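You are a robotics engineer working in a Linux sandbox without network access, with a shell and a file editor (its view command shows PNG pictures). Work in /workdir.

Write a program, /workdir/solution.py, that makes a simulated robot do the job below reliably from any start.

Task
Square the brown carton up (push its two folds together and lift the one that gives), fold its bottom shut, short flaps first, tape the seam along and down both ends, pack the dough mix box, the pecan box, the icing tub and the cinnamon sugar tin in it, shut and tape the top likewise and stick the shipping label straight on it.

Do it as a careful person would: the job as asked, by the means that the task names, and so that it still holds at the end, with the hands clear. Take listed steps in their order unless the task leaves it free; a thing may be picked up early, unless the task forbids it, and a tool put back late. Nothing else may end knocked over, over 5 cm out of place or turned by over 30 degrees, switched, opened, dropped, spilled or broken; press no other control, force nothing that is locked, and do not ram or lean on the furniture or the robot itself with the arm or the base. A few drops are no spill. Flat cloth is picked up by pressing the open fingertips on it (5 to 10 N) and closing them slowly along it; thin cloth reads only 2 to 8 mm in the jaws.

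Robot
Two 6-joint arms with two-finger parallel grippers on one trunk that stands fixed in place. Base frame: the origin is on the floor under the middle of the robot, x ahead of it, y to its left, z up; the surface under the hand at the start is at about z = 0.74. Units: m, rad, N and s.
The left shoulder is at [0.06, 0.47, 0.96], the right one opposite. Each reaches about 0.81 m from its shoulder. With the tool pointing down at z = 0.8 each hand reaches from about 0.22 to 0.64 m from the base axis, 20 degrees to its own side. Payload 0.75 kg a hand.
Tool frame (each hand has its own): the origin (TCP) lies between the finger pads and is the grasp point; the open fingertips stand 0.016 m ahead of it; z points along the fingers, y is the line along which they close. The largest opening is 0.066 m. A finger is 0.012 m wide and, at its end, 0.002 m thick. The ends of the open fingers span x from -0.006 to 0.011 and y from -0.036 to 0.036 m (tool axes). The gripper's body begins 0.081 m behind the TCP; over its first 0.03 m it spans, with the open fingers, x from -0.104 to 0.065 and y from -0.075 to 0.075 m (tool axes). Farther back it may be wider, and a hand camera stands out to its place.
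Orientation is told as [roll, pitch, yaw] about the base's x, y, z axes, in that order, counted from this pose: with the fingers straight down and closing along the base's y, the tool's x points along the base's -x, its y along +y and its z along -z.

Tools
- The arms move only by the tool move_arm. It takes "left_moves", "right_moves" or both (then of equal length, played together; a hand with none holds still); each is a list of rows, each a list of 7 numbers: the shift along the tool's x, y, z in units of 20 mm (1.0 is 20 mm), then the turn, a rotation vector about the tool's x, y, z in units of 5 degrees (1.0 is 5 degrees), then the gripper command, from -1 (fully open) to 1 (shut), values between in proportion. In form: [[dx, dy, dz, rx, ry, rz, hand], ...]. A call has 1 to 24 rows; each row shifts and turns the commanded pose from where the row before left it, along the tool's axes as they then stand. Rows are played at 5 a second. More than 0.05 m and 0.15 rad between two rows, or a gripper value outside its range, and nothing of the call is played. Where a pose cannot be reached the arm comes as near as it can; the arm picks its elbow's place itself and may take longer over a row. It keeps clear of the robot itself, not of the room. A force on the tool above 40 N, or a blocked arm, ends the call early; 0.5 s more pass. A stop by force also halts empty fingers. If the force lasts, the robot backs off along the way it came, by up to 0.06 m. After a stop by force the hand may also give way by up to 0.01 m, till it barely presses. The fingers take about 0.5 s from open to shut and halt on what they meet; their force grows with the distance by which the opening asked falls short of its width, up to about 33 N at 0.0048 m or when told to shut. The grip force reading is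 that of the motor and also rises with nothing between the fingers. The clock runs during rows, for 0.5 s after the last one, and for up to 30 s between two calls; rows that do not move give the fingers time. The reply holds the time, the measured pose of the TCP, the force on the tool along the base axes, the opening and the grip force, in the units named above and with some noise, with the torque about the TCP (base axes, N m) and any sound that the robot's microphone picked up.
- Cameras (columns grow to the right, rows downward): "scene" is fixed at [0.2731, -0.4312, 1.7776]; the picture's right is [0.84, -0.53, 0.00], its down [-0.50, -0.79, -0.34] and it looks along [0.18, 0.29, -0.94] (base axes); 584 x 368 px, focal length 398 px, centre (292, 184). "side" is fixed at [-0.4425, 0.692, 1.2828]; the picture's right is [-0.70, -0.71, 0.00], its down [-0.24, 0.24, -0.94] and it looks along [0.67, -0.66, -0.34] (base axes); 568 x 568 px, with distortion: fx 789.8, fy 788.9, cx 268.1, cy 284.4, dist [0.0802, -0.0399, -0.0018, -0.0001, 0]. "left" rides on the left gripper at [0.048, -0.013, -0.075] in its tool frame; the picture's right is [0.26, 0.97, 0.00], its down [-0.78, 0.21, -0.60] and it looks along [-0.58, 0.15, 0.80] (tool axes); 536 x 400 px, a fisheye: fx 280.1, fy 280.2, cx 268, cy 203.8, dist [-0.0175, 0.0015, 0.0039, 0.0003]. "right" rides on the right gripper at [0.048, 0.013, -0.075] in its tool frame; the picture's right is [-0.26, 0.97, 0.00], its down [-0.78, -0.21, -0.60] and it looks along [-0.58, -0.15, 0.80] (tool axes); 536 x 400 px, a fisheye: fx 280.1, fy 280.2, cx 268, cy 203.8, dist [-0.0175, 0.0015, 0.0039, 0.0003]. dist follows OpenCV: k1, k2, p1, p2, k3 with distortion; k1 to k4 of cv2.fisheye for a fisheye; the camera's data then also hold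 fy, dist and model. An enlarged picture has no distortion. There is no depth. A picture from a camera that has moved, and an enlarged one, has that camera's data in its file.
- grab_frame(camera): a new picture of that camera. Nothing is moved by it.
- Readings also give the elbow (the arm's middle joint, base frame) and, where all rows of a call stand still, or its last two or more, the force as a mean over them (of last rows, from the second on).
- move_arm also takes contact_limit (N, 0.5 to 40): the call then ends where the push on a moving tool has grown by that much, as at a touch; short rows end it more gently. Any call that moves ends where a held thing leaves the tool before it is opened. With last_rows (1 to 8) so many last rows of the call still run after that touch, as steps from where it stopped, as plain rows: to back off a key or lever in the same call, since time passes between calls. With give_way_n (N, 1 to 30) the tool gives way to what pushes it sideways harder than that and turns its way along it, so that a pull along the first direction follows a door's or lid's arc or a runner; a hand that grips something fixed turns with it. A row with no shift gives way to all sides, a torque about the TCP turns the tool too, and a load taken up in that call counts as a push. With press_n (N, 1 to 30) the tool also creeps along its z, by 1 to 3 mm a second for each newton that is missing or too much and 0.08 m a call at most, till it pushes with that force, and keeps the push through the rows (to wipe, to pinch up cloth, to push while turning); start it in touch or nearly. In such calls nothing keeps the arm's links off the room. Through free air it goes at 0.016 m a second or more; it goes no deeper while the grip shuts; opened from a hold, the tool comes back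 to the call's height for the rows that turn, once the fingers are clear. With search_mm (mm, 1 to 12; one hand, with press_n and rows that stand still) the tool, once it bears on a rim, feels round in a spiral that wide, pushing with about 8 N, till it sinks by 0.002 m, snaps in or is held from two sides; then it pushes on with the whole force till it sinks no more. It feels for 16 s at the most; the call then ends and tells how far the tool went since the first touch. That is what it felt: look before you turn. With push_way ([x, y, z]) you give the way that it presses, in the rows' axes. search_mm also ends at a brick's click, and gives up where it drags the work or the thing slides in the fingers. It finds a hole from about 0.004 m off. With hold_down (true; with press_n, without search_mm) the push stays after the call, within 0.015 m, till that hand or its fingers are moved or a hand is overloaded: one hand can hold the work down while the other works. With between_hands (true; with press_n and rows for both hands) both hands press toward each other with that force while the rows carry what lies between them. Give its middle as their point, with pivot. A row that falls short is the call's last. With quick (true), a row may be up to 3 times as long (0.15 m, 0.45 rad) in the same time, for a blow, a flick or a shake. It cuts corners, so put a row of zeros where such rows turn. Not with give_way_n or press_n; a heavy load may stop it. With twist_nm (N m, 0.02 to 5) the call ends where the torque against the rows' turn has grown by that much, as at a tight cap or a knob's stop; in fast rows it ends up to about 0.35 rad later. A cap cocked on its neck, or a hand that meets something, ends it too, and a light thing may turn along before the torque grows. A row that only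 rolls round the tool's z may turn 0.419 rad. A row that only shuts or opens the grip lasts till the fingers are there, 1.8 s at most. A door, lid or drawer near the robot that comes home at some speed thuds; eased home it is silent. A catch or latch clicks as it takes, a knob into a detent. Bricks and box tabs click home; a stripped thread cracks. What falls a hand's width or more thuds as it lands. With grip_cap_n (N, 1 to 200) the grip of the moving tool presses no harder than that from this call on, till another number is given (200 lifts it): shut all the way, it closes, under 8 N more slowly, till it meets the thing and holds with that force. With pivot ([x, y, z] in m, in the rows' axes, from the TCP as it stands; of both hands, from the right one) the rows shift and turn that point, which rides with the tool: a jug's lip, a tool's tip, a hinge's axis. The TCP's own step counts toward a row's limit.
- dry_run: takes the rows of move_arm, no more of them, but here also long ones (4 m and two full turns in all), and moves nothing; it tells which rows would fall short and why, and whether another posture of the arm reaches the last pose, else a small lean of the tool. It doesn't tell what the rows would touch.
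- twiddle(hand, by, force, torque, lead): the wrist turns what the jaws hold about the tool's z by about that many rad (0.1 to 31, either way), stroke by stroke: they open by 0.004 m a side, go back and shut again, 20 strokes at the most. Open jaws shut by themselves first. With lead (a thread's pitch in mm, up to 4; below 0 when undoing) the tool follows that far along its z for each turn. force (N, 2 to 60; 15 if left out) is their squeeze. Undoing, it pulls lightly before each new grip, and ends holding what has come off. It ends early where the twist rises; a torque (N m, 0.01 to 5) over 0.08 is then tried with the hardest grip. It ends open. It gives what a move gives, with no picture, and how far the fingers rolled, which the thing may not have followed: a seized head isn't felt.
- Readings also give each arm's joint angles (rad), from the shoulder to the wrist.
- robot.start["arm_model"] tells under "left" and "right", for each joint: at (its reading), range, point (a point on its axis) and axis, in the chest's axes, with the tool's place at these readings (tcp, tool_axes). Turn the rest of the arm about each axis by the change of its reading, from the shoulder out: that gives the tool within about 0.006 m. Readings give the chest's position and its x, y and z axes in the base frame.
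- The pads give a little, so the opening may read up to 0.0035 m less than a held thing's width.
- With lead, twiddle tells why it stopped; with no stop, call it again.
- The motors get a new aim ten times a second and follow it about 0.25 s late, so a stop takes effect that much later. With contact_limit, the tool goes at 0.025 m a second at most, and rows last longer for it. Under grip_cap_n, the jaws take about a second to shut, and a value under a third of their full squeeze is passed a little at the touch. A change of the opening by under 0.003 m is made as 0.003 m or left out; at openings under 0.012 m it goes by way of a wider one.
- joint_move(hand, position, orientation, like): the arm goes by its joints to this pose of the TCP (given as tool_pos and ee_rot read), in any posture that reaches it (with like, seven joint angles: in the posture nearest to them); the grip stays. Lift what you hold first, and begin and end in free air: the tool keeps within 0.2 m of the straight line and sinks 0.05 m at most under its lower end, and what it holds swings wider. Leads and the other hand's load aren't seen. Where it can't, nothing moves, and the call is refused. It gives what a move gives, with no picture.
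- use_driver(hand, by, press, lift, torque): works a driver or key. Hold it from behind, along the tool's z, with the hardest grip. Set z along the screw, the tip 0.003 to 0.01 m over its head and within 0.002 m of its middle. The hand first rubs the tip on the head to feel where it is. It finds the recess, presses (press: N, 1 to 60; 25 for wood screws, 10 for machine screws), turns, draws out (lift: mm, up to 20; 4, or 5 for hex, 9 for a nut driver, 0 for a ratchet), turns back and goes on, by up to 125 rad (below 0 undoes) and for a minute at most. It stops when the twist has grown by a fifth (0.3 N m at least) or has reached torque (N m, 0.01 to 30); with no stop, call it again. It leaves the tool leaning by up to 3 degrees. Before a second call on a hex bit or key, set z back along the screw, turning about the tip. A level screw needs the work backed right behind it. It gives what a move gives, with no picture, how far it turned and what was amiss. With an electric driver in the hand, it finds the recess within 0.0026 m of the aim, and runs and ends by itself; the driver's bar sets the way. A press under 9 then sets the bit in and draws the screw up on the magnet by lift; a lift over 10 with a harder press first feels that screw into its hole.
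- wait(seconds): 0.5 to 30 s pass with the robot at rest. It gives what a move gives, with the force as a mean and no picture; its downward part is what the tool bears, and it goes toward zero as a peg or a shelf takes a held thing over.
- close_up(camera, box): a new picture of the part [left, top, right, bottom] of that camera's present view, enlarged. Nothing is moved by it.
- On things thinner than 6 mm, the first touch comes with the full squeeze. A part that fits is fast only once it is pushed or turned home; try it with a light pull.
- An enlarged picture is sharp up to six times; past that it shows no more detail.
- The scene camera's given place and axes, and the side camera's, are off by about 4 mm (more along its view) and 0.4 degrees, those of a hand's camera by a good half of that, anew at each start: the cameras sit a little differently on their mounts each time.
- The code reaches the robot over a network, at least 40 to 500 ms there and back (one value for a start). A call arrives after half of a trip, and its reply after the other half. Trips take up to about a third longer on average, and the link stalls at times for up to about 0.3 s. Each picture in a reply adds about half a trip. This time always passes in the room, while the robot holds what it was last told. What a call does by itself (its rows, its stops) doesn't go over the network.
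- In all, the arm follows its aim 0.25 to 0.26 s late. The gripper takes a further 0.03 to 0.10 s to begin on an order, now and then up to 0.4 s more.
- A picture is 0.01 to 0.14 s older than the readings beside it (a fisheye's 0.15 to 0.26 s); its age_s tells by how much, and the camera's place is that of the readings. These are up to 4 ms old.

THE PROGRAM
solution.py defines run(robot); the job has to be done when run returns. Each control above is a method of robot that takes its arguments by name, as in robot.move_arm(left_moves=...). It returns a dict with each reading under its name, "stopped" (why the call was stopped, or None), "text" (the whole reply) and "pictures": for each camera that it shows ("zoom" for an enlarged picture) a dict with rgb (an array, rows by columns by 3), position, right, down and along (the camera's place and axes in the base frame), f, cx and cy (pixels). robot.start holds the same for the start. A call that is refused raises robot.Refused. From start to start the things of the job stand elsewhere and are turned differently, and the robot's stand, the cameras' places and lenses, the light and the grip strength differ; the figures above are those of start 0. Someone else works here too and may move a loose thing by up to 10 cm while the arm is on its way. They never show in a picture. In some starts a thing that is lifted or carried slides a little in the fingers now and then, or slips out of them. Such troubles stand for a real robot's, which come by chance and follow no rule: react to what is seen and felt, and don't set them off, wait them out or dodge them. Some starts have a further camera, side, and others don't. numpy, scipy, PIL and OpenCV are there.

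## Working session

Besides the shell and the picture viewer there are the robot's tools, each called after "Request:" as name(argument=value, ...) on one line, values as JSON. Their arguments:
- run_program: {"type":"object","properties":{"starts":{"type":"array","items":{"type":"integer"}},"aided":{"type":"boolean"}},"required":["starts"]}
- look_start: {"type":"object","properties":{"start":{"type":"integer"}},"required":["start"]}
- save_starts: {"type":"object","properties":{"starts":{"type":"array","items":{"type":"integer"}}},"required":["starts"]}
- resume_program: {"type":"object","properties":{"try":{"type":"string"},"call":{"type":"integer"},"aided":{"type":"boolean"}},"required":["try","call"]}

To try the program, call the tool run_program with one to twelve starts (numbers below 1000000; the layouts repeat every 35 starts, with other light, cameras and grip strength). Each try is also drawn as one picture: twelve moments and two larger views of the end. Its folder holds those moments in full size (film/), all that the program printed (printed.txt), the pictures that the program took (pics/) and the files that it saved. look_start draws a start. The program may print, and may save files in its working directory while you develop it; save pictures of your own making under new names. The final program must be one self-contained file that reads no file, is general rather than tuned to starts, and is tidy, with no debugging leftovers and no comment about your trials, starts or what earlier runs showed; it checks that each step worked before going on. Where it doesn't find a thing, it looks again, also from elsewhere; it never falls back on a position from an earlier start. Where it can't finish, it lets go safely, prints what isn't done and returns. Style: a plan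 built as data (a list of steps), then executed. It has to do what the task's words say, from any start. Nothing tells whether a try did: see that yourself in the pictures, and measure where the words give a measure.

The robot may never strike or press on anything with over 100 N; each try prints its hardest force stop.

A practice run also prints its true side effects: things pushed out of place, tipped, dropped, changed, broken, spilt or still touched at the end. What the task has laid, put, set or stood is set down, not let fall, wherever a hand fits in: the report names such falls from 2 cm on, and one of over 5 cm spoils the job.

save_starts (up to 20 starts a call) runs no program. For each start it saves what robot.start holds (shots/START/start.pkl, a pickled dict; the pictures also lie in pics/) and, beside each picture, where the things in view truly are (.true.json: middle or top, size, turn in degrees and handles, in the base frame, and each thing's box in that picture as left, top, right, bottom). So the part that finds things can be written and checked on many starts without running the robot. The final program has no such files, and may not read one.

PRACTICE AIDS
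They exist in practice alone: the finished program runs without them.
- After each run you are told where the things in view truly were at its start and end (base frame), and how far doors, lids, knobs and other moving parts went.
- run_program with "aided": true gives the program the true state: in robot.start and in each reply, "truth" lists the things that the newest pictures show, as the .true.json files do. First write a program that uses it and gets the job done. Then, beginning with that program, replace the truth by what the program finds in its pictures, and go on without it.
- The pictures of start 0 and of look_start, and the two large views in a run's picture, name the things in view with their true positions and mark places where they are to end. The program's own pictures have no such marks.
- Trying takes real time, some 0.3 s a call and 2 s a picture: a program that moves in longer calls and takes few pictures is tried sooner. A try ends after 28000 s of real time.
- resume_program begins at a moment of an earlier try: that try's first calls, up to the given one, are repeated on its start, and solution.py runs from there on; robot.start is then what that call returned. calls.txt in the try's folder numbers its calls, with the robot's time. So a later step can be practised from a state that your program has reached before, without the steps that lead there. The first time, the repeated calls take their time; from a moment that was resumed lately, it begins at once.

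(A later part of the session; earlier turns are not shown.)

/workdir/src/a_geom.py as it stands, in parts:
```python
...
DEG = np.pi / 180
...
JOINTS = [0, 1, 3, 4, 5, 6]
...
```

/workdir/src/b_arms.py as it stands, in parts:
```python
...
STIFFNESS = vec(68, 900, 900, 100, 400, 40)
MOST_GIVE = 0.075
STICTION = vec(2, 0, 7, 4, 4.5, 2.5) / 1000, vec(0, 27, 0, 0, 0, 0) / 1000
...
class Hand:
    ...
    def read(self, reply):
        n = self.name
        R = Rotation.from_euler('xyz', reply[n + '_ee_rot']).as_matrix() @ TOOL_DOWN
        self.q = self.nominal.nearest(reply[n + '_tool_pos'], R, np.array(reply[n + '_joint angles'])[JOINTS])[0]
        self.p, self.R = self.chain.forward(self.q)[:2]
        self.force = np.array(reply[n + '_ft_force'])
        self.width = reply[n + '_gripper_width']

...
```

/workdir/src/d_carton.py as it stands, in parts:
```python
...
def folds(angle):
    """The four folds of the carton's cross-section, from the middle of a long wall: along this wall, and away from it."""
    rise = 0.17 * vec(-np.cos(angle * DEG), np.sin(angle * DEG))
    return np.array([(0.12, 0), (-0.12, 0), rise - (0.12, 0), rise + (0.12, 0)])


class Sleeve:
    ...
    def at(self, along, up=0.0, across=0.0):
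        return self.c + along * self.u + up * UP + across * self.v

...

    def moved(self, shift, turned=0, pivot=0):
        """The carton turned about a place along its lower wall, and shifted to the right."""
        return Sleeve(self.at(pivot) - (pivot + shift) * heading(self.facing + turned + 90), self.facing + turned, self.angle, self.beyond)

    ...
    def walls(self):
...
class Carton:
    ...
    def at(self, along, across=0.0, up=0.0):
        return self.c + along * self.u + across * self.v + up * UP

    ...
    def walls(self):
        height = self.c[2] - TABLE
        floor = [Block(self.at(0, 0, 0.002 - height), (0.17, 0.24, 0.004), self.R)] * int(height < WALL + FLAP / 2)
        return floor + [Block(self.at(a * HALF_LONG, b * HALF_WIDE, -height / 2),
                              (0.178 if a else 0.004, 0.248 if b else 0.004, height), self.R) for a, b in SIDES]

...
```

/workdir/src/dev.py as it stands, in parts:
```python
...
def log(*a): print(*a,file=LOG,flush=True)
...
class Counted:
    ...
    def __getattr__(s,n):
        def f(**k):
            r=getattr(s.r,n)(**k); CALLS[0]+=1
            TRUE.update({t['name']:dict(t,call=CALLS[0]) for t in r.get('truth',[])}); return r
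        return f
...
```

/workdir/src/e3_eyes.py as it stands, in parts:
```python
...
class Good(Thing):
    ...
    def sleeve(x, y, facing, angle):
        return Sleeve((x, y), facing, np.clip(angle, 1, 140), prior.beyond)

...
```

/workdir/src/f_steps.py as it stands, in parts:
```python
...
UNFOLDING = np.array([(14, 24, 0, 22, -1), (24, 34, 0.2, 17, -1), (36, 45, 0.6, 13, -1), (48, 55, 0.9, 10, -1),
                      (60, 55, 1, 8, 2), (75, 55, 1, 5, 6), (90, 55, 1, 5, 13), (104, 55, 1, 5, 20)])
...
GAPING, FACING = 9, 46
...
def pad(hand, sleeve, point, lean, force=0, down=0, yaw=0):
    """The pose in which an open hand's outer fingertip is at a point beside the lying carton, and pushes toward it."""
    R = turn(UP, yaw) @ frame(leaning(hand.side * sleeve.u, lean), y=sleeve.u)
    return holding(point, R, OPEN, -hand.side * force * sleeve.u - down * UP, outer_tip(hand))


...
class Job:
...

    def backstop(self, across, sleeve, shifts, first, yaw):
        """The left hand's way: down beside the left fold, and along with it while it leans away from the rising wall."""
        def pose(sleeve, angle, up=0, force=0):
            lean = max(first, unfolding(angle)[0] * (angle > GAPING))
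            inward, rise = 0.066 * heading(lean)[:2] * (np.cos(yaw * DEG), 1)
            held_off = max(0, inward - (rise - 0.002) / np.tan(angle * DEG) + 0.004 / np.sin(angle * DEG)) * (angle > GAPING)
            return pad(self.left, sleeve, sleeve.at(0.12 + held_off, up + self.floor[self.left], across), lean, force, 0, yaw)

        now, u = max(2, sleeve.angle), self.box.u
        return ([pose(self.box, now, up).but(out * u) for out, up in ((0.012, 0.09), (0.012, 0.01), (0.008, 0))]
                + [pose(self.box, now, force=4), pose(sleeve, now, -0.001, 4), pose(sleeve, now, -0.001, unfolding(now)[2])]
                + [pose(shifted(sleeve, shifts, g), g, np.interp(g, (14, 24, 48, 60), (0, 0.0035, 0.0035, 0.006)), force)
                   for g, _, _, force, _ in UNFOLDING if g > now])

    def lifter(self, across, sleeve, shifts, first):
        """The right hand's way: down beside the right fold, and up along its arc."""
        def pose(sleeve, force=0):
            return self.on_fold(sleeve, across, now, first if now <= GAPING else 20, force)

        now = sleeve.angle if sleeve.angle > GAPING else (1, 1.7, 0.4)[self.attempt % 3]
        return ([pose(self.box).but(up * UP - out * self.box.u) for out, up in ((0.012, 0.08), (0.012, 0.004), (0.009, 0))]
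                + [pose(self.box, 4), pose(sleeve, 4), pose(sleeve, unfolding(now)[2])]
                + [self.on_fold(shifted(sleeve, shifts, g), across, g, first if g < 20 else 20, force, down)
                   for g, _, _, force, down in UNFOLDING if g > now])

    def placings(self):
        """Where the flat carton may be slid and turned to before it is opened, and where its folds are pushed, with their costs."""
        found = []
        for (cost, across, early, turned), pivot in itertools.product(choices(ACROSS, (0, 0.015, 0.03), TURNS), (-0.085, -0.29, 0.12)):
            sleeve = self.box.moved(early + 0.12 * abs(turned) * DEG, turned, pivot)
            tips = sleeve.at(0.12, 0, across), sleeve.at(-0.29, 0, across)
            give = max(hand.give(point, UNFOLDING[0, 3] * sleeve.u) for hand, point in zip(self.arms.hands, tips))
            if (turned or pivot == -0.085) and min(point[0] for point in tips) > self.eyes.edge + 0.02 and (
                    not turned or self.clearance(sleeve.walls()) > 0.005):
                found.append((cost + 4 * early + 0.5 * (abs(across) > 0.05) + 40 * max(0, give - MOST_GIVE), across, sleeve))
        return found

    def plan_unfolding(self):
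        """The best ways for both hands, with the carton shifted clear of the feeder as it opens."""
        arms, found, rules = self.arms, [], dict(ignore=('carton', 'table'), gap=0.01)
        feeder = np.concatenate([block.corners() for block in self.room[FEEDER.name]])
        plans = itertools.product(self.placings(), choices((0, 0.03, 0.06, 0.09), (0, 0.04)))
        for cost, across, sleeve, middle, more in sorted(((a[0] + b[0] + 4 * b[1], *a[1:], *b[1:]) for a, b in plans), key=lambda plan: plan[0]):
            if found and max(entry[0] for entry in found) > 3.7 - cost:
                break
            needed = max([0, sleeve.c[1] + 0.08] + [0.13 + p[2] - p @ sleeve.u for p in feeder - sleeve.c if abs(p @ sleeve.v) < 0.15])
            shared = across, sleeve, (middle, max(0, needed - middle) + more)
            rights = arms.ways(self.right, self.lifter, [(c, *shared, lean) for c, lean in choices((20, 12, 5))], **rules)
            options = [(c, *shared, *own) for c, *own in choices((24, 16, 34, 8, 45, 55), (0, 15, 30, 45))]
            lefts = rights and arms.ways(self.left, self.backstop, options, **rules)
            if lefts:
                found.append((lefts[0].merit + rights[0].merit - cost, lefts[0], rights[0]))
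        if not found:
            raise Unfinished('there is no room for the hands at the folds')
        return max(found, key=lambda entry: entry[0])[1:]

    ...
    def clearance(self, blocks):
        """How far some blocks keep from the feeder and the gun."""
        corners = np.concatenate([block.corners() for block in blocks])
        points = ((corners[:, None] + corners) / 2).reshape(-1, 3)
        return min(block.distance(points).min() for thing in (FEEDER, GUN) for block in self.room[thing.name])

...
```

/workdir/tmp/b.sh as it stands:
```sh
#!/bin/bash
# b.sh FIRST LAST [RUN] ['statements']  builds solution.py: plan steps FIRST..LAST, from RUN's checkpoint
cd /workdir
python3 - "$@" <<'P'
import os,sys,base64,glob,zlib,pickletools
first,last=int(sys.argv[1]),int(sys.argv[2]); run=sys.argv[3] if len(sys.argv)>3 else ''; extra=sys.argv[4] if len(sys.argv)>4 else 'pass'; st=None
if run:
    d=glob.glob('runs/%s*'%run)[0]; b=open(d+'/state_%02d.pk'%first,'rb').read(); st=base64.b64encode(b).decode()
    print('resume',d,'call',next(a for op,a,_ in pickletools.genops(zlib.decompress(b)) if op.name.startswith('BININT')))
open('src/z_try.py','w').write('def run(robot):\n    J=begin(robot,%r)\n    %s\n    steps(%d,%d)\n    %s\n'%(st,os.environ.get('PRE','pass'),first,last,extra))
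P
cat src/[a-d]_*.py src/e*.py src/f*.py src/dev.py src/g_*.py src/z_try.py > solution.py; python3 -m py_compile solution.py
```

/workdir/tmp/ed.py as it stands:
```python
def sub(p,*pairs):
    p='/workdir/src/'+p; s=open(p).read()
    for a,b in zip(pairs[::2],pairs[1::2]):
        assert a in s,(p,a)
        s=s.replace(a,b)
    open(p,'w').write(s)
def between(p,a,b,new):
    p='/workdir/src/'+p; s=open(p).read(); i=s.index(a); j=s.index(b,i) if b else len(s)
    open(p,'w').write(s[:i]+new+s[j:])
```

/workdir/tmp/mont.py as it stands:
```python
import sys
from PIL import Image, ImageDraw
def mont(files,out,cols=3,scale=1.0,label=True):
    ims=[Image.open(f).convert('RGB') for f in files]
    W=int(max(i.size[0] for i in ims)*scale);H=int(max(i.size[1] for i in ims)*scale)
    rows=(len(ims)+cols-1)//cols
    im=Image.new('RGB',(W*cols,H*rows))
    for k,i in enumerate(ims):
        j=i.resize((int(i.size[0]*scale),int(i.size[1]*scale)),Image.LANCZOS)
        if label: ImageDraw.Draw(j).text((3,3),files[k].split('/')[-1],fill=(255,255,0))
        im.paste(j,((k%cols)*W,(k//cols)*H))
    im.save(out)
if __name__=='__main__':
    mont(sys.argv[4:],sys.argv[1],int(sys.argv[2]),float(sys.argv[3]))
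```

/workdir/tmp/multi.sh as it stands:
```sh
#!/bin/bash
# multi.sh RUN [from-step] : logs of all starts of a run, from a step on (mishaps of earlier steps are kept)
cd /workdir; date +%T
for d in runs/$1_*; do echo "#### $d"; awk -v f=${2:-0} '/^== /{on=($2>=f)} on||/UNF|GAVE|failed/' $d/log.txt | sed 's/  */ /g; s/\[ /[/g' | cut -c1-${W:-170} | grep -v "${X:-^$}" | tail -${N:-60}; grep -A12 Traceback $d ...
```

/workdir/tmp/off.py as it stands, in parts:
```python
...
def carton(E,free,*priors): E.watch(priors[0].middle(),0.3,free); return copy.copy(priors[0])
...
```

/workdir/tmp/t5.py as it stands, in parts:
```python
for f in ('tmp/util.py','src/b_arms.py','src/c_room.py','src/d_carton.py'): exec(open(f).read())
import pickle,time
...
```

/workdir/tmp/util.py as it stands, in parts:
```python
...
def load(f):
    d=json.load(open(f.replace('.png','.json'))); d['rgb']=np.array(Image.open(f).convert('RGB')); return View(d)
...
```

Request:
resume_program(try="113_start101", call=179, aided=true)

```text
start 101: the program ran to its end; ended at 256 s after 34 calls; force stops 0; side effects: kit mix is still touched; kit pecans is still touched; kit icing is still touched; kit sugar is still touched; picture: runs/120_start101/film.png
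truly, at the start (base frame, m): brown carton middle [0.495, -0.218, 0.742], turned -68.0 degrees; dough mix box middle [0.374, 0.091, 0.779], turned 109.0 degrees; brown carton inside top [0.449, -0.236, 0.828], turned -68.0 degrees; pecan box middle [0.436, 0.207, 0.771], turned 109.0 degrees; icing tub middle [0.468, 0.092, 0.774], turned 106.0 degrees; cinnamon sugar tin middle [0.342, 0.201, 0.78], turned 106.0 degrees; shipping label middle [0.581, 0.023, 0.815], turned -86.0 degrees; packing board middle [0.406, 0.145, 0.742], turned 106.0 degrees; brown carton left bottom flap middle [0.394, -0.22, 0.749], turned to 0.0 degrees (shut 90.0, open 0.0); brown carton front bottom flap middle [0.403, -0.254, 0.742], turned to 0.0 degrees (shut 90.0, open 0.0); brown carton left wall middle [0.482, -0.185, 0.749], turned to 2.0 degrees (shut 90.0, open 0.0); brown carton back bottom flap middle [0.466, -0.412, 0.752], turned to 0.0 degrees (shut 90.0, open 0.0); label feeder middle [0.607, 0.025, 0.777], turned -86.0 degrees; brown carton left top flap middle [0.57, -0.15, 0.749], turned to 0.0 degrees (shut 90.0, open 0.0); brown carton front top flap middle [0.587, -0.181, 0.742], turned to 0.0 degrees (shut 90.0, open 0.0); brown carton back wall middle [0.558, -0.376, 0.752], turned to 178.0 degrees (shut 90.0, open 0.0)
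truly, at the end (base frame, m): brown carton middle [0.495, -0.219, 0.742], turned -68.0 degrees; dough mix box middle [0.086, -0.058, 0.867], turned 61.0 degrees; brown carton inside top [0.449, -0.237, 0.829], turned -68.0 degrees; pecan box middle [-0.045, 0.058, 0.859], turned 1.0 degrees; icing tub middle [0.084, 0.061, 0.862], turned 46.0 degrees; shipping label middle [0.581, 0.023, 0.815], turned -86.0 degrees; brown carton right wall middle [0.571, -0.41, 0.745], turned to 2.0 degrees (shut 90.0, open 0.0); brown carton left wall middle [0.482, -0.186, 0.749], turned to 2.0 degrees (shut 90.0, open 0.0); brown carton back wall middle [0.558, -0.377, 0.752], turned to 178.0 degrees (shut 90.0, open 0.0); brown carton right bottom flap middle [0.483, -0.445, 0.745], turned to 0.0 degrees (shut 90.0, open 0.0); brown carton left bottom flap middle [0.394, -0.222, 0.749], turned to 0.0 degrees (shut 90.0, open 0.0); brown carton right top flap middle [0.659, -0.374, 0.745], turned to 0.0 degrees (shut 90.0, open 0.0); brown carton back bottom flap middle [0.466, -0.413, 0.752], turned to 0.0 degrees (shut 90.0, open 0.0); brown carton front bottom flap middle [0.403, -0.256, 0.742], turned to 0.0 degrees (shut 90.0, open 0.0); brown carton back top flap middle [0.65, -0.34, 0.752], turned to 0.0 degrees (shut 90.0, open 0.0); brown carton left top flap middle [0.57, -0.151, 0.749], turned to 0.0 degrees (shut 90.0, open 0.0)
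truly, parts that move: brown carton left bottom flap turns from 90 (shut) to 0 (open) degrees: 0 at the start, 0 to 0 on the way, 0 at the end; brown carton front bottom flap turns from 90 (shut) to 0 (open) degrees: 0 at the start, 0 to 0 on the way, 0 at the end; brown carton left wall turns from 90 (shut) to 0 (open) degrees: 2 at the start, 2 to 3.9 on the way, 2 at the end; brown carton back bottom flap turns from 90 (shut) to 0 (open) degrees: 0 at the start, 0 to 0 on the way, 0 at the end; brown carton left top flap turns from 90 (shut) to 0 (open) degrees: 0 at the start, 0 to 0 on the way, 0 at the end; brown carton front top flap turns from 90 (shut) to 0 (open) degrees: 0 at the start, 0 to 0 on the way, 0 at the end; brown carton back wall turns from 90 (shut) to 0 (open) degrees: 178 at the start, 176.1 to 178 on the way, 178 at the end; brown carton right bottom flap turns from 90 (shut) to 0 (open) degrees: -0 at the start, -0 to -0 on the way, 0 at the end
211 a move was stopped: stopped in row 9 (right hand): the arm was blocked (hand on something outside); the commanded pose is now the measured one
```

```bash
cd /workdir && N=60 tmp/multi.sh 120 5
```

```text
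22:36:18
#### runs/120_start101
== 5 square the carton #179
 Sleeve [0.499 -0.223 21.78 1. ] [0.96 0.02 0.16] | BOX495,-218,742/y-68/t0
approach l (-0.025,S0,-0,0,(0,0.062),55,0) m0.91 | r (-0.025,S0,-0,0,(0,0.062),5) m1.21
 Sleeve [0.499 -0.226 21.78 2.2 ] [0.95 0.01 0.09] | BOX495,-218,742/y-68/t0
UNF #211 row 9 (right hand): the arm was blocked (hand on something outside); the commanded pose is @ unfold:1301 move:1188
failed #213 |l e[0 0 0] F[2 -2 0] w66.0 |r e[0 0 0] F[1 0 0] w66.0 BOX495,-219,742/y-68/t0 lw4
GAVE UP square the carton
```

```bash
cd /workdir && PRE='ATTEMPTS=1; globals().update(locals()); FINE.append((208,240,1))' tmp/b.sh 5 5 113_start101
```

```text
resume runs/113_start101 call 179
```

Request:
resume_program(try="113_start101", call=179, aided=true)

```text
start 101: the program ran to its end; ended at 263 s after 46 calls; force stops 0; side effects: kit carton is still touched; kit carton back is still touched; kit mix is still touched; kit pecans is still touched; kit icing is still touched; kit sugar is still touched; picture: runs/121_start101/film.png
truly, at the start (base frame, m): brown carton middle [0.495, -0.218, 0.742], turned -68.0 degrees; dough mix box middle [0.374, 0.091, 0.779], turned 109.0 degrees; brown carton inside top [0.449, -0.236, 0.828], turned -68.0 degrees; pecan box middle [0.436, 0.207, 0.771], turned 109.0 degrees; icing tub middle [0.468, 0.092, 0.774], turned 106.0 degrees; cinnamon sugar tin middle [0.342, 0.201, 0.78], turned 106.0 degrees; shipping label middle [0.581, 0.023, 0.815], turned -86.0 degrees; packing board middle [0.406, 0.145, 0.742], turned 106.0 degrees; brown carton left bottom flap middle [0.394, -0.22, 0.749], turned to 0.0 degrees (shut 90.0, open 0.0); brown carton front bottom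 flap middle [0.403, -0.254, 0.742], turned to 0.0 degrees (shut 90.0, open 0.0); brown carton left wall middle [0.482, -0.185, 0.749], turned to 2.0 degrees (shut 90.0, open 0.0); brown carton back bottom flap middle [0.466, -0.412, 0.752], turned to 0.0 degrees (shut 90.0, open 0.0); label feeder middle [0.607, 0.025, 0.777], turned -86.0 degrees; brown carton left top flap middle [0.57, -0.15, 0.749], turned to 0.0 degrees (shut 90.0, open 0.0); brown carton front top flap middle [0.587, -0.181, 0.742], turned to 0.0 degrees (shut 90.0, open 0.0); brown carton back wall middle [0.558, -0.376, 0.752], turned to 178.0 degrees (shut 90.0, open 0.0)
truly, at the end (base frame, m): brown carton middle [0.496, -0.222, 0.742], turned -68.0 degrees; dough mix box middle [0.086, -0.057, 0.867], turned 61.0 degrees; brown carton inside top [0.45, -0.24, 0.828], turned -68.0 degrees; pecan box middle [-0.045, 0.058, 0.859], turned 1.0 degrees; icing tub middle [0.084, 0.061, 0.862], turned 46.0 degrees; shipping label middle [0.581, 0.023, 0.815], turned -86.0 degrees; brown carton right wall middle [0.573, -0.412, 0.746], turned to 2.7 degrees (shut 90.0, open 0.0); brown carton left wall middle [0.483, -0.189, 0.75], turned to 2.7 degrees (shut 90.0, open 0.0); brown carton back wall middle [0.559, -0.379, 0.754], turned to 177.3 degrees (shut 90.0, open 0.0); brown carton right bottom flap middle [0.485, -0.447, 0.746], turned to 0.0 degrees (shut 90.0, open 0.0); brown carton left bottom flap middle [0.395, -0.224, 0.75], turned to 0.0 degrees (shut 90.0, open 0.0); brown carton back bottom flap middle [0.468, -0.416, 0.754], turned to 0.0 degrees (shut 90.0, open 0.0); brown carton right top flap middle [0.661, -0.376, 0.746], turned to 0.0 degrees (shut 90.0, open 0.0);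 brown carton front bottom flap middle [0.404, -0.259, 0.742], turned to 0.0 degrees (shut 90.0, open 0.0); brown carton left top flap middle [0.571, -0.153, 0.75], turned to 0.0 degrees (shut 90.0, open 0.0); red tape gun middle [0.508, -0.616, 0.769], turned 23.0 degrees
truly, parts that move: brown carton left bottom flap turns from 90 (shut) to 0 (open) degrees: 0 at the start, 0 to 0 on the way, 0 at the end; brown carton front bottom flap turns from 90 (shut) to 0 (open) degrees: 0 at the start, 0 to 0 on the way, 0 at the end; brown carton left wall turns from 90 (shut) to 0 (open) degrees: 2 at the start, 2 to 3 on the way, 2.7 at the end; brown carton back bottom flap turns from 90 (shut) to 0 (open) degrees: 0 at the start, 0 to 0 on the way, 0 at the end; brown carton left top flap turns from 90 (shut) to 0 (open) degrees: 0 at the start, 0 to 0 on the way, 0 at the end; brown carton front top flap turns from 90 (shut) to 0 (open) degrees: 0 at the start, 0 to 0 on the way, 0 at the end; brown carton back wall turns from 90 (shut) to 0 (open) degrees: 178 at the start, 177 to 178 on the way, 177.3 at the end; brown carton right bottom flap turns from 90 (shut) to 0 (open) degrees: -0 at the start, -0 to -0 on the way, 0 at the end
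223 a move was stopped: stopped in row 1 (right hand): the arm was blocked (hand on something outside); the commanded pose is now the measured one
```

```bash
cd /workdir && N=60 tmp/multi.sh 121 5
```

```text
22:38:25
#### runs/121_start101
== 5 square the carton #179
 Sleeve [0.5 -0.223 21.3 1. ] [0.96 0.02 0.16] | BOX495,-218,742/y-68/t0
approach l (-0.025,S0,-0,0,(0,0.06),55,0) m0.93 | r (-0.025,S0,-0,0,(0,0.06),5) m1.28
 Sleeve [0.5 -0.225 21.3 2.5 ] [0.94 0.01 0.09] | BOX495,-218,742/y-68/t0
 #209 |l e[2 1 1] F[7 -9 -12] w65.8 |r e[0 1 0] F[13 -1 -6] w66.0 BOX495,-218,746/y-68/t2
 l d29 r2.5 dq[0.2 -2.3 0.1 1. -0.1 -1. ] push0 r d19 r1.8 dq[0.1 -1.9 -0. 0.1 0.2 -0.3] push0
 #210 |l e[2 1 1] F[-6 9 8] w65.8 |r e[0 0 -1] F[16 -1 -7] w66.0 BOX495,-218,744/y-68/t1
 l d12 r1.7 dq[0.2 -0.6 -0.4 1.6 0. -2.2] push0 r d19 r1.7 dq[0.1 -2. -0. 0.2 0.4 -0. ] push0
 #211 |l e[2 1 0] F[-7 9 8] w65.8 |r e[-1 1 -1] F[16 -2 -7] w66.0 BOX495,-218,742/y-68/t0
 l d13 r1.4 dq[0.2 -0.5 -0.8 0.7 -0.1 -0.7] push0 r d19 r1.9 dq[0.1 -2. -0. 0.1 0.2 0.1] push0
 #212 |l e[1 1 0] F[-6 9 8] w65.8 |r e[-2 1 -1] F[6 -1 -6] w66.0 
 l d13 r1.4 dq[0.2 -0.5 -0.8 0.4 -0. -0.4] push0 r d21 r2.3 dq[0. -2.1 -0.1 0.1 -0.2 0.1] push0
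 #213 |l e[1 1 0] F[-7 8 7] w65.8 |r e[0 0 -1] F[7 0 -5] w66.0 
 l d13 r1.3 dq[0.2 -0.5 -0.8 0.1 0. -0. ] push0 r d22 r3.0 dq[-0.1 -2.2 -0.1 0.2 -0.7 -0. ] push0
 #214 |l e[-1 -2 1] F[-7 8 8] w65.8 |r e[1 2 0] F[18 0 -6] w66.0 
 l d12 r1.3 dq[0.1 -0.5 -0.6 0.8 0.1 -0.9] push1 r d21 r2.2 dq[0.2 -1.9 -0.4 0.1 0.1 -0. ] push1
 #215 |l e[-2 -2 0] F[-7 9 8] w65.8 |r e[1 7 0] F[9 0 -6] w66.0 
 l d13 r1.4 dq[0.2 -0.7 -0.5 1. 0. -1.1] push2 r d21 r2.3 dq[0.1 -2. -0.2 0.2 -0. -0. ] push2
 #216 |l e[-2 -1 0] F[-8 11 9] w65.8 |r e[1 7 0] F[18 -1 -6] w66.0 BOX495,-217,742/y-68/t0
 l d14 r1.3 dq[0.4 -0.5 -0.9 -0.6 0.1 0.6] push3 r d21 r2.1 dq[0.5 -1.9 -0.4 0.3 0.2 -0. ] push3
 #217 |l e[-3 -1 0] F[-9 13 10] w66.0 |r e[2 4 0] F[18 -4 -7] w66.0 BOX495,-218,742/y-68/t0
 l d15 r1.4 dq[0.5 -0.3 -1.2 -1. 0.2 0.9] push4 r d24 r2.2 dq[1.2 -1.9 -0.4 0.6 0.3 0. ] push4
 #218 |l e[-2 -2 1] F[-9 13 11] w66.0 |r e[2 2 0] F[12 -4 -6] w66.0 BOX495,-220,742/y-69/t0
 l d14 r1.5 dq[0.5 -0.5 -0.6 1.3 -0.1 -1.2] push4 r d25 r2.4 dq[1.3 -2. -0.2 0.7 0.1 0.1] push4
 #219 |l e[-2 -3 1] F[-9 14 12] w66.0 |r e[2 1 0] F[20 -8 -5] w66.0 BOX495,-221,742/y-69/t0
 l d17 r1.5 dq[0.9 -0.7 -0.4 0.9 -0.2 -0.7] push8 r d35 r3.0 dq[2.8 -1.7 -0.5 1.2 0.6 0. ] push8
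 #220 |l e[-2 -3 1] F[-3 10 8] w66.0 |r e[2 1 1] F[2 -10 -6] w66.0 BOX495,-221,742/y-68/t0
 l d21 r1.9 dq[1.3 -0.8 -0.5 1. -0.1 -0.9] push11 r d47 r3.9 dq[4.2 -1.7 -0.5 1.6 0.6 0.3] push11
 #221 |l e[-2 -3 1] F[-4 11 8] w66.0 |r e[2 1 1] F[2 -13 -4] w66.0 
 l d25 r2.0 dq[1.7 -0.8 -0.6 0.4 -0.2 -0.2] push15 r d60 r5.3 dq[5.7 -1.6 -0.5 1.9 0.7 -0. ] push15
 #222 |l e[-3 -3 1] F[-2 10 6] w66.0 |r e[3 2 1] F[12 -16 -5] w66.0 lw3
 l d30 r2.3 dq[2.1 -0.9 -0.6 0.5 -0.2 -0.1] push18 r d73 r6.3 dq[7.1 -1.6 -0.3 2.3 0.7 0.1] push18
 #223 |l e[0 0 0] F[2 -3 -2] w66.0 |r e[0 0 0] F[2 0 0] w66.0 BOX496,-222,742/y-68/t0
 l d0 r0.0 dq[-0. 0. 0. 0. -0. -0.] push0 r d0 r0.0 dq[-0. -0. 0. -0. -0. -0.] push0
stopped in row 1 (right hand): the arm was blocked (hand on something outside); the comman
UNF #223 row 1 (right hand): the arm was blocked (hand on something outside); the commanded pose is @ unfold:1301 move:1188
failed #225 |r e[0 0 0] F[2 0 0] w66.0 
GAVE UP square the carton
```

```bash
cd /workdir && cat > tmp/e.py <<'E'
exec(open('/workdir/tmp/ed.py').read())
sub('b_arms.py','MOST_GIVE = 0.075','MOST_GIVE = 0.068')
sub('f_steps.py',
'''    def backstop(self, across''','''    def firmest(self, sleeve, across):
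        """The hardest push that both arms can exert on the outer folds."""
        return MOST_GIVE / max(hand.give(point, sleeve.u) for hand, point in zip(self.arms.hands, sleeve.outer_folds(across)))

    def backstop(self, across''',
'''            return pad(self.left, sleeve, sleeve.at(0.12 + held_off, up + self.floor[self.left], across), lean, force, 0, yaw)

        now, u = max(2, sleeve.angle), self.box.u
''','''            return pad(self.left, sleeve, sleeve.at(0.12 + held_off, up + self.floor[self.left], across), lean, min(force, most), 0, yaw)

        now, u, most = max(2, sleeve.angle), self.box.u, self.firmest(sleeve, across)
''',
'''first if now <= GAPING else 20, force)

        now = sleeve.angle if sleeve.angle > GAPING else (1, 1.7, 0.4)[self.attempt % 3]
''','''first if now <= GAPING else 20, min(force, most))

        now, most = sleeve.angle if sleeve.angle > GAPING else (1, 1.7, 0.4)[self.attempt % 3], self.firmest(sleeve, across)
''',
'first if g < 20 else 20, force, down)','first if g < 20 else 20, min(force, most), down)',
'''            tips = sleeve.at(0.12, 0, across), sleeve.at(-0.29, 0, across)
            give = max(hand.give(point, UNFOLDING[0, 3] * sleeve.u) for hand, point in zip(self.arms.hands, tips))
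            if (turned or pivot == -0.085) and min(point[0] for point in tips) > self.eyes.edge + 0.02 and (
                    not turned or self.clearance(sleeve.walls()) > 0.005):
                found.append((cost + 4 * early + 0.5 * (abs(across) > 0.05) + 40 * max(0, give - MOST_GIVE), across, sleeve))
''','''            cost += 4 * early + 0.4 * bool(turned) + 0.5 * (abs(across) > 0.05) + 0.02 * max(0, 22 - self.firmest(sleeve, across)) ** 2
            on_table = sleeve.outer_folds(across)[:, 0].min() > self.eyes.edge + 0.02
            if on_table and (self.clearance(sleeve.walls()) > 0.005 if turned else pivot == -0.085):
                found.append((cost, across, sleeve))
''','> 3.7 - cost','> 3.3 - 1.5 * cost')
sub('d_carton.py','''    def moved(self, shift''','''    def outer_folds(self, across):
        """A point on the left and one on the right fold of the flat carton."""
        return np.array([self.at(0.12, 0, across), self.at(-0.29, 0, across)])

    def moved(self, shift''')
E
python3 tmp/e.py && tmp/b.sh 5 5 113_start101 && W=150 python3 tmp/off.py 'J.floor={J.left:0,J.right:0}; w=J.plan_unfolding(); note("",*w); OUT.append("F%.1f face %.0f c %s"%(J.firmest(w[0].option[1],w[0].option[0]),J.box.facing,np.round(J.box.c[:2],2)))'
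```

```text
resume runs/113_start101 call 179
0  (-0.048,S0,0,0,(0,0.02),55,15)1.1,(-0.048,S0,0,0,(0,0.02),20)2.0 F19.2 face 0 c [ 0.46 -0.24] |9000  0s
1  (0,S0,0,0,(0,0.04),24,0)1.4,(0,S0,0,0,(0,0.04),20)2.0 F23.6 face -2 c [ 0.37 -0.14] |9000  0s
2  (-0.048,S0,0,0,(0,0.02),34,15)1.5,(-0.048,S0,0,0,(0,0.02),20)2.0 F20.5 face 0 c [ 0.46 -0.18] |9000  0s
3  (-0.025,S0,0,0,(0,0.007),24,0)1.5,(-0.025,S0,0,0,(0,0.007),5)1.9 F22.4 face 1 c [ 0.46 -0.08] |9000  0s
4  (0,S0,0,0,(0,0.068),24,15)1.9,(0,S0,0,0,(0,0.068),20)2.0 F23.1 face -1 c [ 0.44 -0.01] |9000  0s
5  (-0.025,S-21,-32,16,(0,0),45,15)1.0,(-0.025,S-21,-32,16,(0,0),20)2.0 F20.7 face -12 c [ 0.5  -0.12] |9000  0s
6  (0,S0,0,0,(0,0.045),24,0)1.4,(0,S0,0,0,(0,0.045),20)2.0 F25.4 face 0 c [ 0.41 -0.04] |9000  0s
7  (-0.048,S-21,-32,16,(0,0),55,15)1.0,(-0.048,S-21,-32,16,(0,0),20)2.0 F21.3 face -11 c [ 0.52 -0.15] |9000  1s
8  (-0.048,S-42,-10,8,(0,0),45,15)1.0,(-0.048,S-42,-10,8,(0,0),20)2.0 F18.7 face -14 c [ 0.47 -0.19] |9000  1s
9  (-0.025,S0,0,0,(0,0),45,0)1.7,(-0.025,S0,0,0,(0,0),20)2.0 F22.3 face 5 c [ 0.47 -0.15] |9000  0s
10  (-0.09,S6,-24,8,(0,0.003),45,45)0.6,(-0.09,S6,-24,8,(0,0.003),5)0.1 F12.0 face -36 c [ 0.45 -0.2 ] |9000  26s
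11  (0,S0,0,0,(0,0.02),34,0)1.3,(0,S0,0,0,(0,0.02),20)2.0 F22.1 face 0 c [ 0.41 -0.14] |9000  0s
12  (-0.025,S-23,-46,16,(0.06,0.04),34,45)0.7,(-0.025,S-23,-46,16,(0.06,0.04),20)2.0 F21.0 face -15 c [ 0.45 -0.17] |9000  10s
13  (-0.048,S0,0,0,(0,0),55,0)1.5,(-0.048,S0,0,0,(0,0),5)1.2 F29.1 face 13 c [ 0.44 -0.15] |9000  1s
14  (-0.025,S0,0,0,(0,0),45,30)1.3,(-0.025,S0,0,0,(0,0),5)1.9 F35.0 face 17 c [ 0.38 -0.23] |9000  0s
15  (-0.025,S0,0,0,(0,0.02),45,0)1.2,(-0.025,S0,0,0,(0,0.02),20)2.0 F22.7 face 0 c [ 0.41 -0.18] |9000  0s
16  (0,S0,0,0,(0,0.006),24,0)2.0,(0,S0,0,0,(0,0.006),20)2.0 F25.1 face 9 c [ 0.43 -0.07] |9000  0s
17  (-0.025,S0,0,0,(0,0.02),24,0)1.4,(-0.025,S0,0,0,(0,0.02),20)2.0 F21.5 face 0 c [ 0.46 -0.08] |9000  0s
18  (-0.048,S0,0,0,(0,0),55,15)0.7,(-0.048,S0,0,0,(0,0),20)2.0 F16.2 face -5 c [ 0.45 -0.26] |9000  6s
19  (-0.025,S-40,-15,8,(0,0),55,15)1.3,(-0.025,S-40,-15,8,(0,0),20)2.0 F21.4 face -7 c [ 0.48 -0.16] |9000  0s
20  (-0.09,S0,0,0,(0,0.037),24,0)1.8,(-0.09,S0,0,0,(0,0.037),12)1.9 F34.3 face 5 c [ 0.43 -0.18] |9000  2s
21  (0,S0,0,0,(0,0.02),45,0)1.7,(0,S0,0,0,(0,0.02),12)1.9 F30.8 face 11 c [ 0.37 -0.06] |9000  0s
22  (0,S0,0,0,(0,0),55,30)1.2,(0,S0,0,0,(0,0),20)2.0 F22.8 face 22 c [ 0.42 -0.21] |9000  0s
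23  (-0.048,S-43,-2,8,(0,0),34,30)1.1,(-0.048,S-43,-2,8,(0,0),5)1.6 F16.6 face -25 c [ 0.45 -0.16] |9000  5s
24  (0,S0,0,0,(0,0.071),24,15)1.6,(0,S0,0,0,(0,0.071),20)2.0 F28.1 face -2 c [ 0.38 -0.01] |9000  0s
25  (-0.048,S0,0,0,(0,0.008),24,15)1.4,(-0.048,S0,0,0,(0,0.008),20)2.0 F18.3 face -13 c [ 0.4  -0.15] |9000  0s
26  (-0.025,S-40,-14,8,(0,0),34,0)1.3,(-0.025,S-40,-14,8,(0,0),5)1.8 F23.3 face -8 c [ 0.47 -0.11] |9000  0s
27  (-0.048,S0,0,0,(0,0.045),24,15)1.9,(-0.048,S0,0,0,(0,0.045),20)2.0 F20.7 face 0 c [ 0.51 -0.04] |9000  0s
28  (0,S-41,-13,8,(0,0),45,15)1.1,(0,S-41,-13,8,(0,0),20)2.0 F20.9 face -10 c [ 0.43 -0.17] |9000  0s
29  (-0.048,S-40,-15,8,(0,0),45,0)1.1,(-0.048,S-40,-15,8,(0,0),20)2.0 F24.2 face -6 c [ 0.47 -0.18] |9000  1s
30  (-0.025,S0,0,0,(0,0),45,0)1.2,(-0.025,S0,0,0,(0,0),20)2.0 F18.7 face 19 c [ 0.5 -0.2] |9000  0s
31  (0,S0,0,0,(0,0.06),45,0)0.9,(0,S0,0,0,(0,0.06),5)1.9 F17.1 face 22 c [ 0.5  -0.22] |9000  1s
32  (0,S0,0,0,(0,0),34,0)1.8,(0,S0,0,0,(0,0),20)2.0 F31.4 face 5 c [ 0.36 -0.2 ] |9000  0s
33  (-0.025,S0,0,0,(0,0.03),24,15)1.6,(-0.025,S0,0,0,(0,0.03),20)2.0 F21.8 face 1 c [ 0.45 -0.13] |9000  0s
34  (-0.048,S0,0,0,(0,0),55,0)1.2,(-0.048,S0,0,0,(0,0),20)2.0 F23.7 face 5 c [ 0.46 -0.22] |9000  0s
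```

Request:
resume_program(try="113_start101", call=179, aided=true)

```text
start 101: the program ran to its end; ended at 310 s after 65 calls; force stops 0; side effects: kit mix is still touched; kit pecans is still touched; kit icing is still touched; kit sugar is still touched; picture: runs/122_start101/film.png
truly, at the start (base frame, m): brown carton middle [0.495, -0.218, 0.742], turned -68.0 degrees; dough mix box middle [0.374, 0.091, 0.779], turned 109.0 degrees; brown carton inside top [0.449, -0.236, 0.828], turned -68.0 degrees; pecan box middle [0.436, 0.207, 0.771], turned 109.0 degrees; icing tub middle [0.468, 0.092, 0.774], turned 106.0 degrees; cinnamon sugar tin middle [0.342, 0.201, 0.78], turned 106.0 degrees; shipping label middle [0.581, 0.023, 0.815], turned -86.0 degrees; packing board middle [0.406, 0.145, 0.742], turned 106.0 degrees; brown carton left bottom flap middle [0.394, -0.22, 0.749], turned to 0.0 degrees (shut 90.0, open 0.0); brown carton front bottom flap middle [0.403, -0.254, 0.742], turned to 0.0 degrees (shut 90.0, open 0.0); brown carton left wall middle [0.482, -0.185, 0.749], turned to 2.0 degrees (shut 90.0, open 0.0); brown carton back bottom flap middle [0.466, -0.412, 0.752], turned to 0.0 degrees (shut 90.0, open 0.0); label feeder middle [0.607, 0.025, 0.777], turned -86.0 degrees; brown carton left top flap middle [0.57, -0.15, 0.749], turned to 0.0 degrees (shut 90.0, open 0.0); brown carton front top flap middle [0.587, -0.181, 0.742], turned to 0.0 degrees (shut 90.0, open 0.0); brown carton back wall middle [0.558, -0.376, 0.752], turned to 178.0 degrees (shut 90.0, open 0.0)
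truly, at the end (base frame, m): brown carton middle [0.508, -0.267, 0.742], turned -69.0 degrees; dough mix box middle [0.086, -0.058, 0.867], turned 61.0 degrees; brown carton inside top [0.461, -0.285, 0.828], turned -69.0 degrees; icing tub middle [0.084, 0.061, 0.862], turned 46.0 degrees; shipping label middle [0.581, 0.023, 0.815], turned -86.0 degrees; brown carton left bottom flap middle [0.374, -0.184, 0.828], turned to 0.0 degrees (shut 90.0, open 0.0); brown carton back bottom flap middle [0.412, -0.295, 0.915], turned to 0.0 degrees (shut 90.0, open 0.0); brown carton left wall middle [0.462, -0.149, 0.828], turned to 92.9 degrees (shut 90.0, open 0.0); brown carton back wall middle [0.505, -0.259, 0.915], turned to 87.1 degrees (shut 90.0, open 0.0); brown carton right bottom flap middle [0.461, -0.411, 0.828], turned to 0.0 degrees (shut 90.0, open 0.0); brown carton left top flap middle [0.551, -0.116, 0.829], turned to 1.3 degrees (shut 90.0, open 0.0); brown carton back top flap middle [0.597, -0.223, 0.915], turned to 0.0 degrees (shut 90.0, open 0.0); brown carton right wall middle [0.55, -0.377, 0.829], turned to 92.9 degrees (shut 90.0, open 0.0); red tape gun middle [0.508, -0.616, 0.769], turned 23.0 degrees; brown carton front bottom flap middle [0.416, -0.303, 0.742], turned to 0.1 degrees (shut 90.0, open 0.0); label feeder middle [0.607, 0.025, 0.777], turned -86.0 degrees
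truly, parts that move: brown carton left bottom flap turns from 90 (shut) to 0 (open) degrees: 0 at the start, 0 to 0 on the way, 0 at the end; brown carton front bottom flap turns from 90 (shut) to 0 (open) degrees: 0 at the start, 0 to 0.1 on the way, 0.1 at the end; brown carton left wall turns from 90 (shut) to 0 (open) degrees: 2 at the start, 2 to 135 on the way, 92.9 at the end; brown carton back bottom flap turns from 90 (shut) to 0 (open) degrees: 0 at the start, 0 to 0 on the way, 0 at the end; brown carton left top flap turns from 90 (shut) to 0 (open) degrees: 0 at the start, 0 to 1.3 on the way, 1.3 at the end; brown carton front top flap turns from 90 (shut) to 0 (open) degrees: 0 at the start, 0 to 0 on the way, 0 at the end; brown carton back wall turns from 90 (shut) to 0 (open) degrees: 178 at the start, 45 to 178 on the way, 87.1 at the end; brown carton right bottom flap turns from 90 (shut) to 0 (open) degrees: -0 at the start, -0 to -0 on the way, 0 at the end
```

```bash
cd /workdir && N=60 tmp/multi.sh 122 5
```

```text
22:43:02
#### runs/122_start101
== 5 square the carton #179
 Sleeve [0.5 -0.223 21.3 1. ] [0.96 0.02 0.16] | BOX495,-218,742/y-68/t0
approach l (-0.025,S0,-0,0,(0,0.06),55,0) m0.93 | r (-0.025,S0,-0,0,(0,0.06),5) m1.28
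 Sleeve [0.5 -0.226 21.3 2.5 ] [0.94 0.01 0.09] | BOX495,-218,742/y-68/t0
pushed #214 |l e[-3 -2 1] F[-10 19 11] w66.0 |r e[4 4 4] F[16 -16 -5] w66.0 BOX495,-219,742/y-68/t0 lw4
k7 -0.0116 #216 |l e[-9 -4 -3] F[6 -3 -9] w66.0 |r e[5 12 8] F[-4 -12 6] w66.0 BOX492,-219,742/y-66/t0 lw28
k10 -0.0472 #219 |l e[-8 -7 1] F[7 -6 -9] w65.6 |r e[0 6 1] F[16 -6 -2] w66.0 BOX493,-227,743/y-67/t1 lw60
held #229 |r e[-5 4 -2] F[0 0 3] w66.0 BOX508,-267,742/y-69/t0 lw135
 Sleeve [0.511 -0.272 19.3 92.5 ] [0.9 0.02 0.15] | BOX508,-267,742/y-69/t0 lw93
```

```bash
cd /workdir && ls shots/10/pics shots/23/pics && python3 tmp/mont.py tmp/a.png 2 1.3 shots/10/pics/*scene.png shots/23/pics/*scene.png shots/18/pics/*scene.png shots/12/pics/*scene.png && python3 -c "
import pickle,numpy as np
np.set_printoptions(precision=3,suppress=True)
I=pickle.load(open('tmp/inv.pkl','rb'))
for s in (10,23,18,12,32): print(s,{k:(v if k=='edge' else v and (v[0][:2],round(v[1]))) for k,v in I[s].items() if k in('edge','carton','tape gun','label feeder')})"
```

```text
shots/10/pics:
000_left.json
000_left.png
000_left.true.json
000_right.json
000_right.png
000_right.true.json
000_scene.json
000_scene.png
000_scene.true.json
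000_side.json
000_side.png
000_side.true.json

shots/23/pics:
000_left.json
000_left.png
000_left.true.json
000_right.json
000_right.png
000_right.true.json
000_scene.json
000_scene.png
000_scene.true.json
000_side.json
000_side.png
000_side.true.json
10 {'carton': (array([ 0.401, -0.269]), -36), 'label feeder': (array([0.571, 0.036]), -1), 'tape gun': (array([ 0.432, -0.668]), 28), 'edge': np.float64(0.22000000000000006)}
23 {'carton': (array([ 0.412, -0.235]), -25), 'label feeder': (array([0.574, 0.119]), -16), 'tape gun': (array([ 0.423, -0.582]), 9), 'edge': np.float64(0.21500000000000005)}
18 {'carton': (array([ 0.442, -0.35 ]), -5), 'label feeder': (array([ 0.598, -0.009]), -26), 'tape gun': (array([ 0.51 , -0.675]), 15), 'edge': np.float64(0.28000000000000014)}
12 {'carton': (array([ 0.431, -0.25 ]), -15), 'label feeder': (array([0.535, 0.113]), 15), 'tape gun': (array([ 0.467, -0.615]), 22), 'edge': np.float64(0.21500000000000005)}
32 {'carton': (array([ 0.364, -0.284]), 5), 'label feeder': (array([0.585, 0.028]), 9), 'tape gun': (array([ 0.417, -0.616]), 27), 'edge': np.float64(0.20000000000000004)}
```

View /workdir/tmp/a.png

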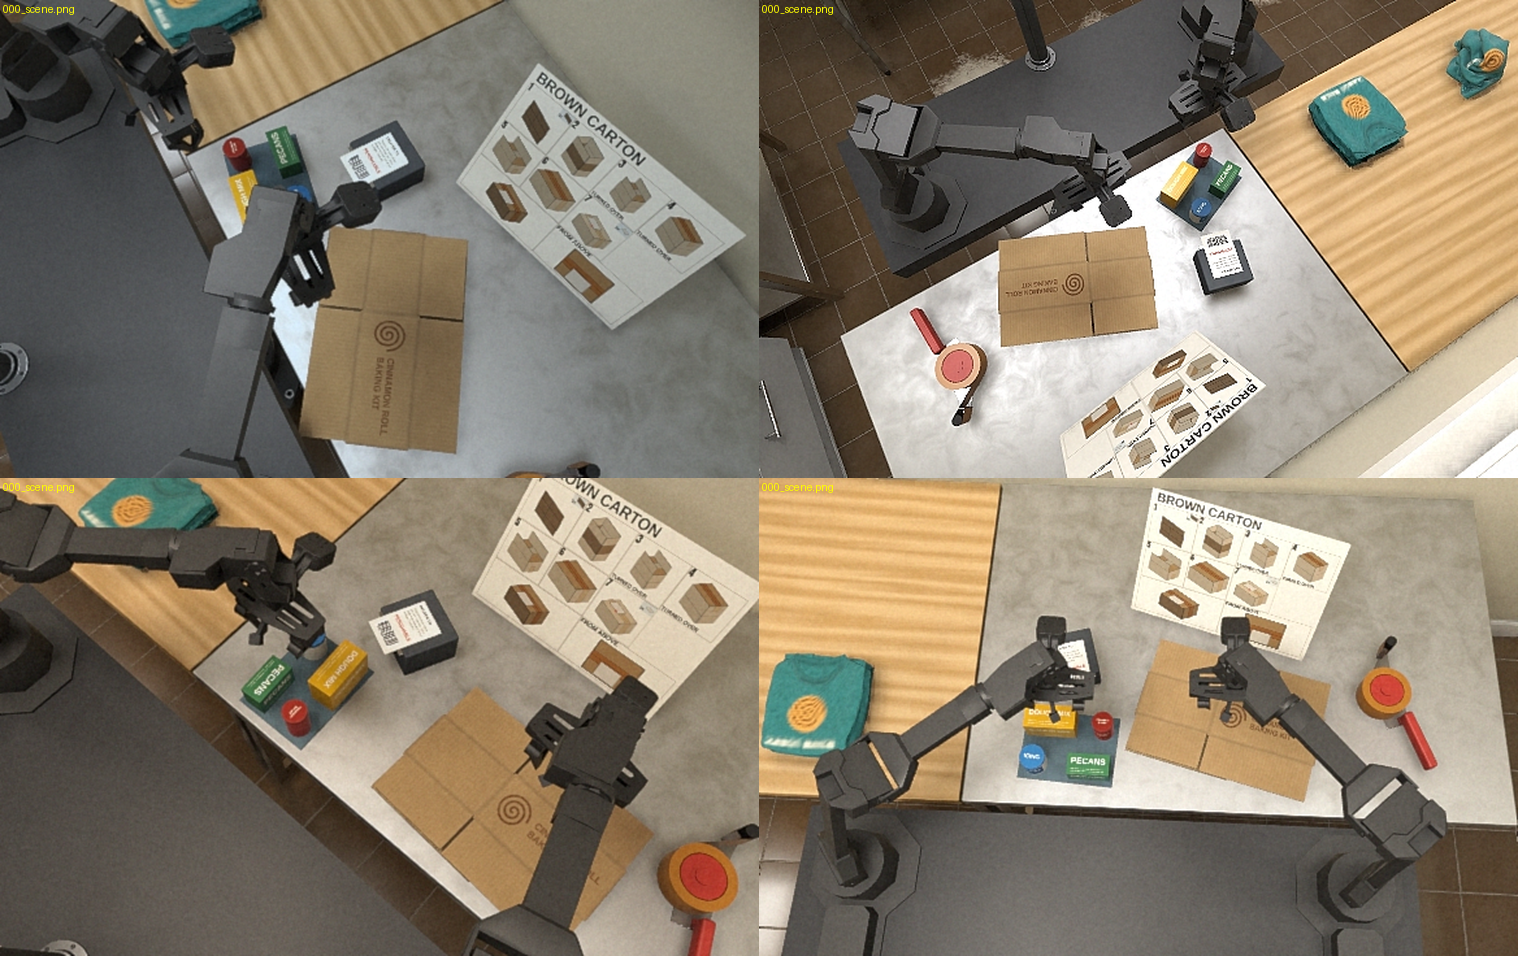

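```bash
cd /workdir && python3 - <<'E'
exec(open('/workdir/tmp/ed.py').read())
sub('dev.py','''            r=getattr(s.r,n)(**k); CALLS[0]+=1
''','''            try: r=getattr(s.r,n)(**k)
            except s.Refused as e:
                if n=='joint_move': log('  REFUSED',str(e)[:230],np.round(np.array(k['like'])[JOINTS]/DEG).astype(int),'from',np.round((J.left if k['hand']=='left' else J.right).q/DEG).astype(int))
                raise
            CALLS[0]+=1
''')
E
PRE='ATTEMPTS=1; globals().update(locals())' tmp/b.sh 15 15 113_start106
```

```text
resume runs/113_start106 call 635
```

Request:
resume_program(try="113_start106", call=635, aided=true)

```text
start 106: the program ran to its end; ended at 839 s after 16 calls; force stops 0; side effects: kit pecans is still touched; kit icing is still touched; kit sugar is still touched; picture: runs/123_start106/film.png
truly, at the start (base frame, m): brown carton middle [0.374, -0.141, 0.742], turned -92.0 degrees; dough mix box middle [0.4, 0.148, 0.779], turned -90.0 degrees; brown carton inside top [0.324, -0.14, 0.828], turned -92.0 degrees; pecan box middle [0.303, 0.058, 0.771], turned -90.0 degrees; icing tub middle [0.311, 0.178, 0.774], turned -93.0 degrees; cinnamon sugar tin middle [0.393, 0.033, 0.78], turned -93.0 degrees; shipping label middle [0.515, 0.062, 0.815], turned -115.0 degrees; packing board middle [0.351, 0.108, 0.742], turned -93.0 degrees; label feeder middle [0.539, 0.051, 0.777], turned -115.0 degrees; brown carton front bottom flap middle [0.275, -0.138, 0.742], turned to 0.0 degrees (shut 90.0, open 0.0); brown carton left bottom flap middle [0.28, -0.103, 0.749], turned to 0.0 degrees (shut 90.0, open 0.0); brown carton back bottom flap middle [0.269, -0.308, 0.752], turned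 to 0.0 degrees (shut 90.0, open 0.0); brown carton left wall middle [0.375, -0.106, 0.749], turned to 2.0 degrees (shut 90.0, open 0.0); brown carton back wall middle [0.368, -0.311, 0.752], turned to 178.0 degrees (shut 90.0, open 0.0); brown carton left top flap middle [0.47, -0.109, 0.749], turned to 0.0 degrees (shut 90.0, open 0.0); brown carton front top flap middle [0.473, -0.145, 0.742], turned to 0.0 degrees (shut 90.0, open 0.0)
truly, at the end (base frame, m): brown carton middle [0.456, -0.11, 0.798], turned -43.0 degrees; dough mix box middle [0.403, -0.228, 0.781], turned 138.0 degrees; brown carton inside top [0.396, -0.173, 0.748], turned -43.0 degrees; pecan box middle [-0.039, 0.06, 0.859], turned -150.0 degrees; icing tub middle [0.093, 0.064, 0.862], turned -153.0 degrees; cinnamon sugar tin middle [-0.035, -0.058, 0.868], turned 177.0 degrees; shipping label middle [0.515, 0.062, 0.815], turned -115.0 degrees; brown carton left top flap middle [0.306, -0.088, 0.892], turned to 1.3 degrees (shut 90.0, open 0.0); brown carton left wall middle [0.305, -0.087, 0.797], turned to 92.1 degrees (shut 90.0, open 0.0)
truly, parts that move: brown carton front bottom flap turns from 90 (shut) to 0 (open) degrees: 0 at the start, -1.3 to 90.3 on the way, 90 at the end; brown carton left bottom flap turns from 90 (shut) to 0 (open) degrees: 0 at the start, 0 to 100.1 on the way, 89.7 at the end; brown carton back bottom flap turns from 90 (shut) to 0 (open) degrees: 0 at the start, -15.1 to 90.3 on the way, 90 at the end; brown carton left wall turns from 90 (shut) to 0 (open) degrees: 2 at the start, 2 to 135 on the way, 92.1 at the end; brown carton back wall turns from 90 (shut) to 0 (open) degrees: 178 at the start, 45 to 178 on the way, 87.9 at the end;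 brown carton left top flap turns from 90 (shut) to 0 (open) degrees: 0 at the start, 0 to 3.8 on the way, 1.3 at the end; brown carton front top flap turns from 90 (shut) to 0 (open) degrees: 0 at the start, -51.6 to 6 on the way, -23.8 at the end; brown carton back top flap turns from 90 (shut) to 0 (open) degrees: 0 at the start, -53 to 4 on the way, -24.5 at the end
644 the right arm refuses every route
```

```bash
cd /workdir && W=330 N=60 tmp/multi.sh 123 5
```

```text
23:01:27
#### runs/123_start106
== 15 pack the pecan box #635
 REFUSED it found no way there; nothing moved [108 34 57 -11 83 -101] from [76 26 65 -11 87 -96]
 REFUSED it found no way there; nothing moved [108 34 57 -12 83 -101] from [93 31 52 -4 90 -102]
 REFUSED it found no way there; nothing moved [108 34 57 -12 83 -101] from [100 32 49 -3 89 -103]
 REFUSED it found no way there; nothing moved [108 34 57 -12 83 -101] from [97 35 52 -9 85 -108]
 REFUSED it found no way there; nothing moved [108 31 48 -14 80 -103] from [103 34 50 -11 83 -105]
UNF #644 the right arm refuses every route @ pack:1687 pick:1639 reach_for:1607 enter:548 travel:541
failed #646 |r e[-4 -1 -2] F[-1 4 -4] w63.8 BOX456,-110,798/y-43/t90 dou-30,-45,-70/0 lw92
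GAVE UP pack the pecan box
```

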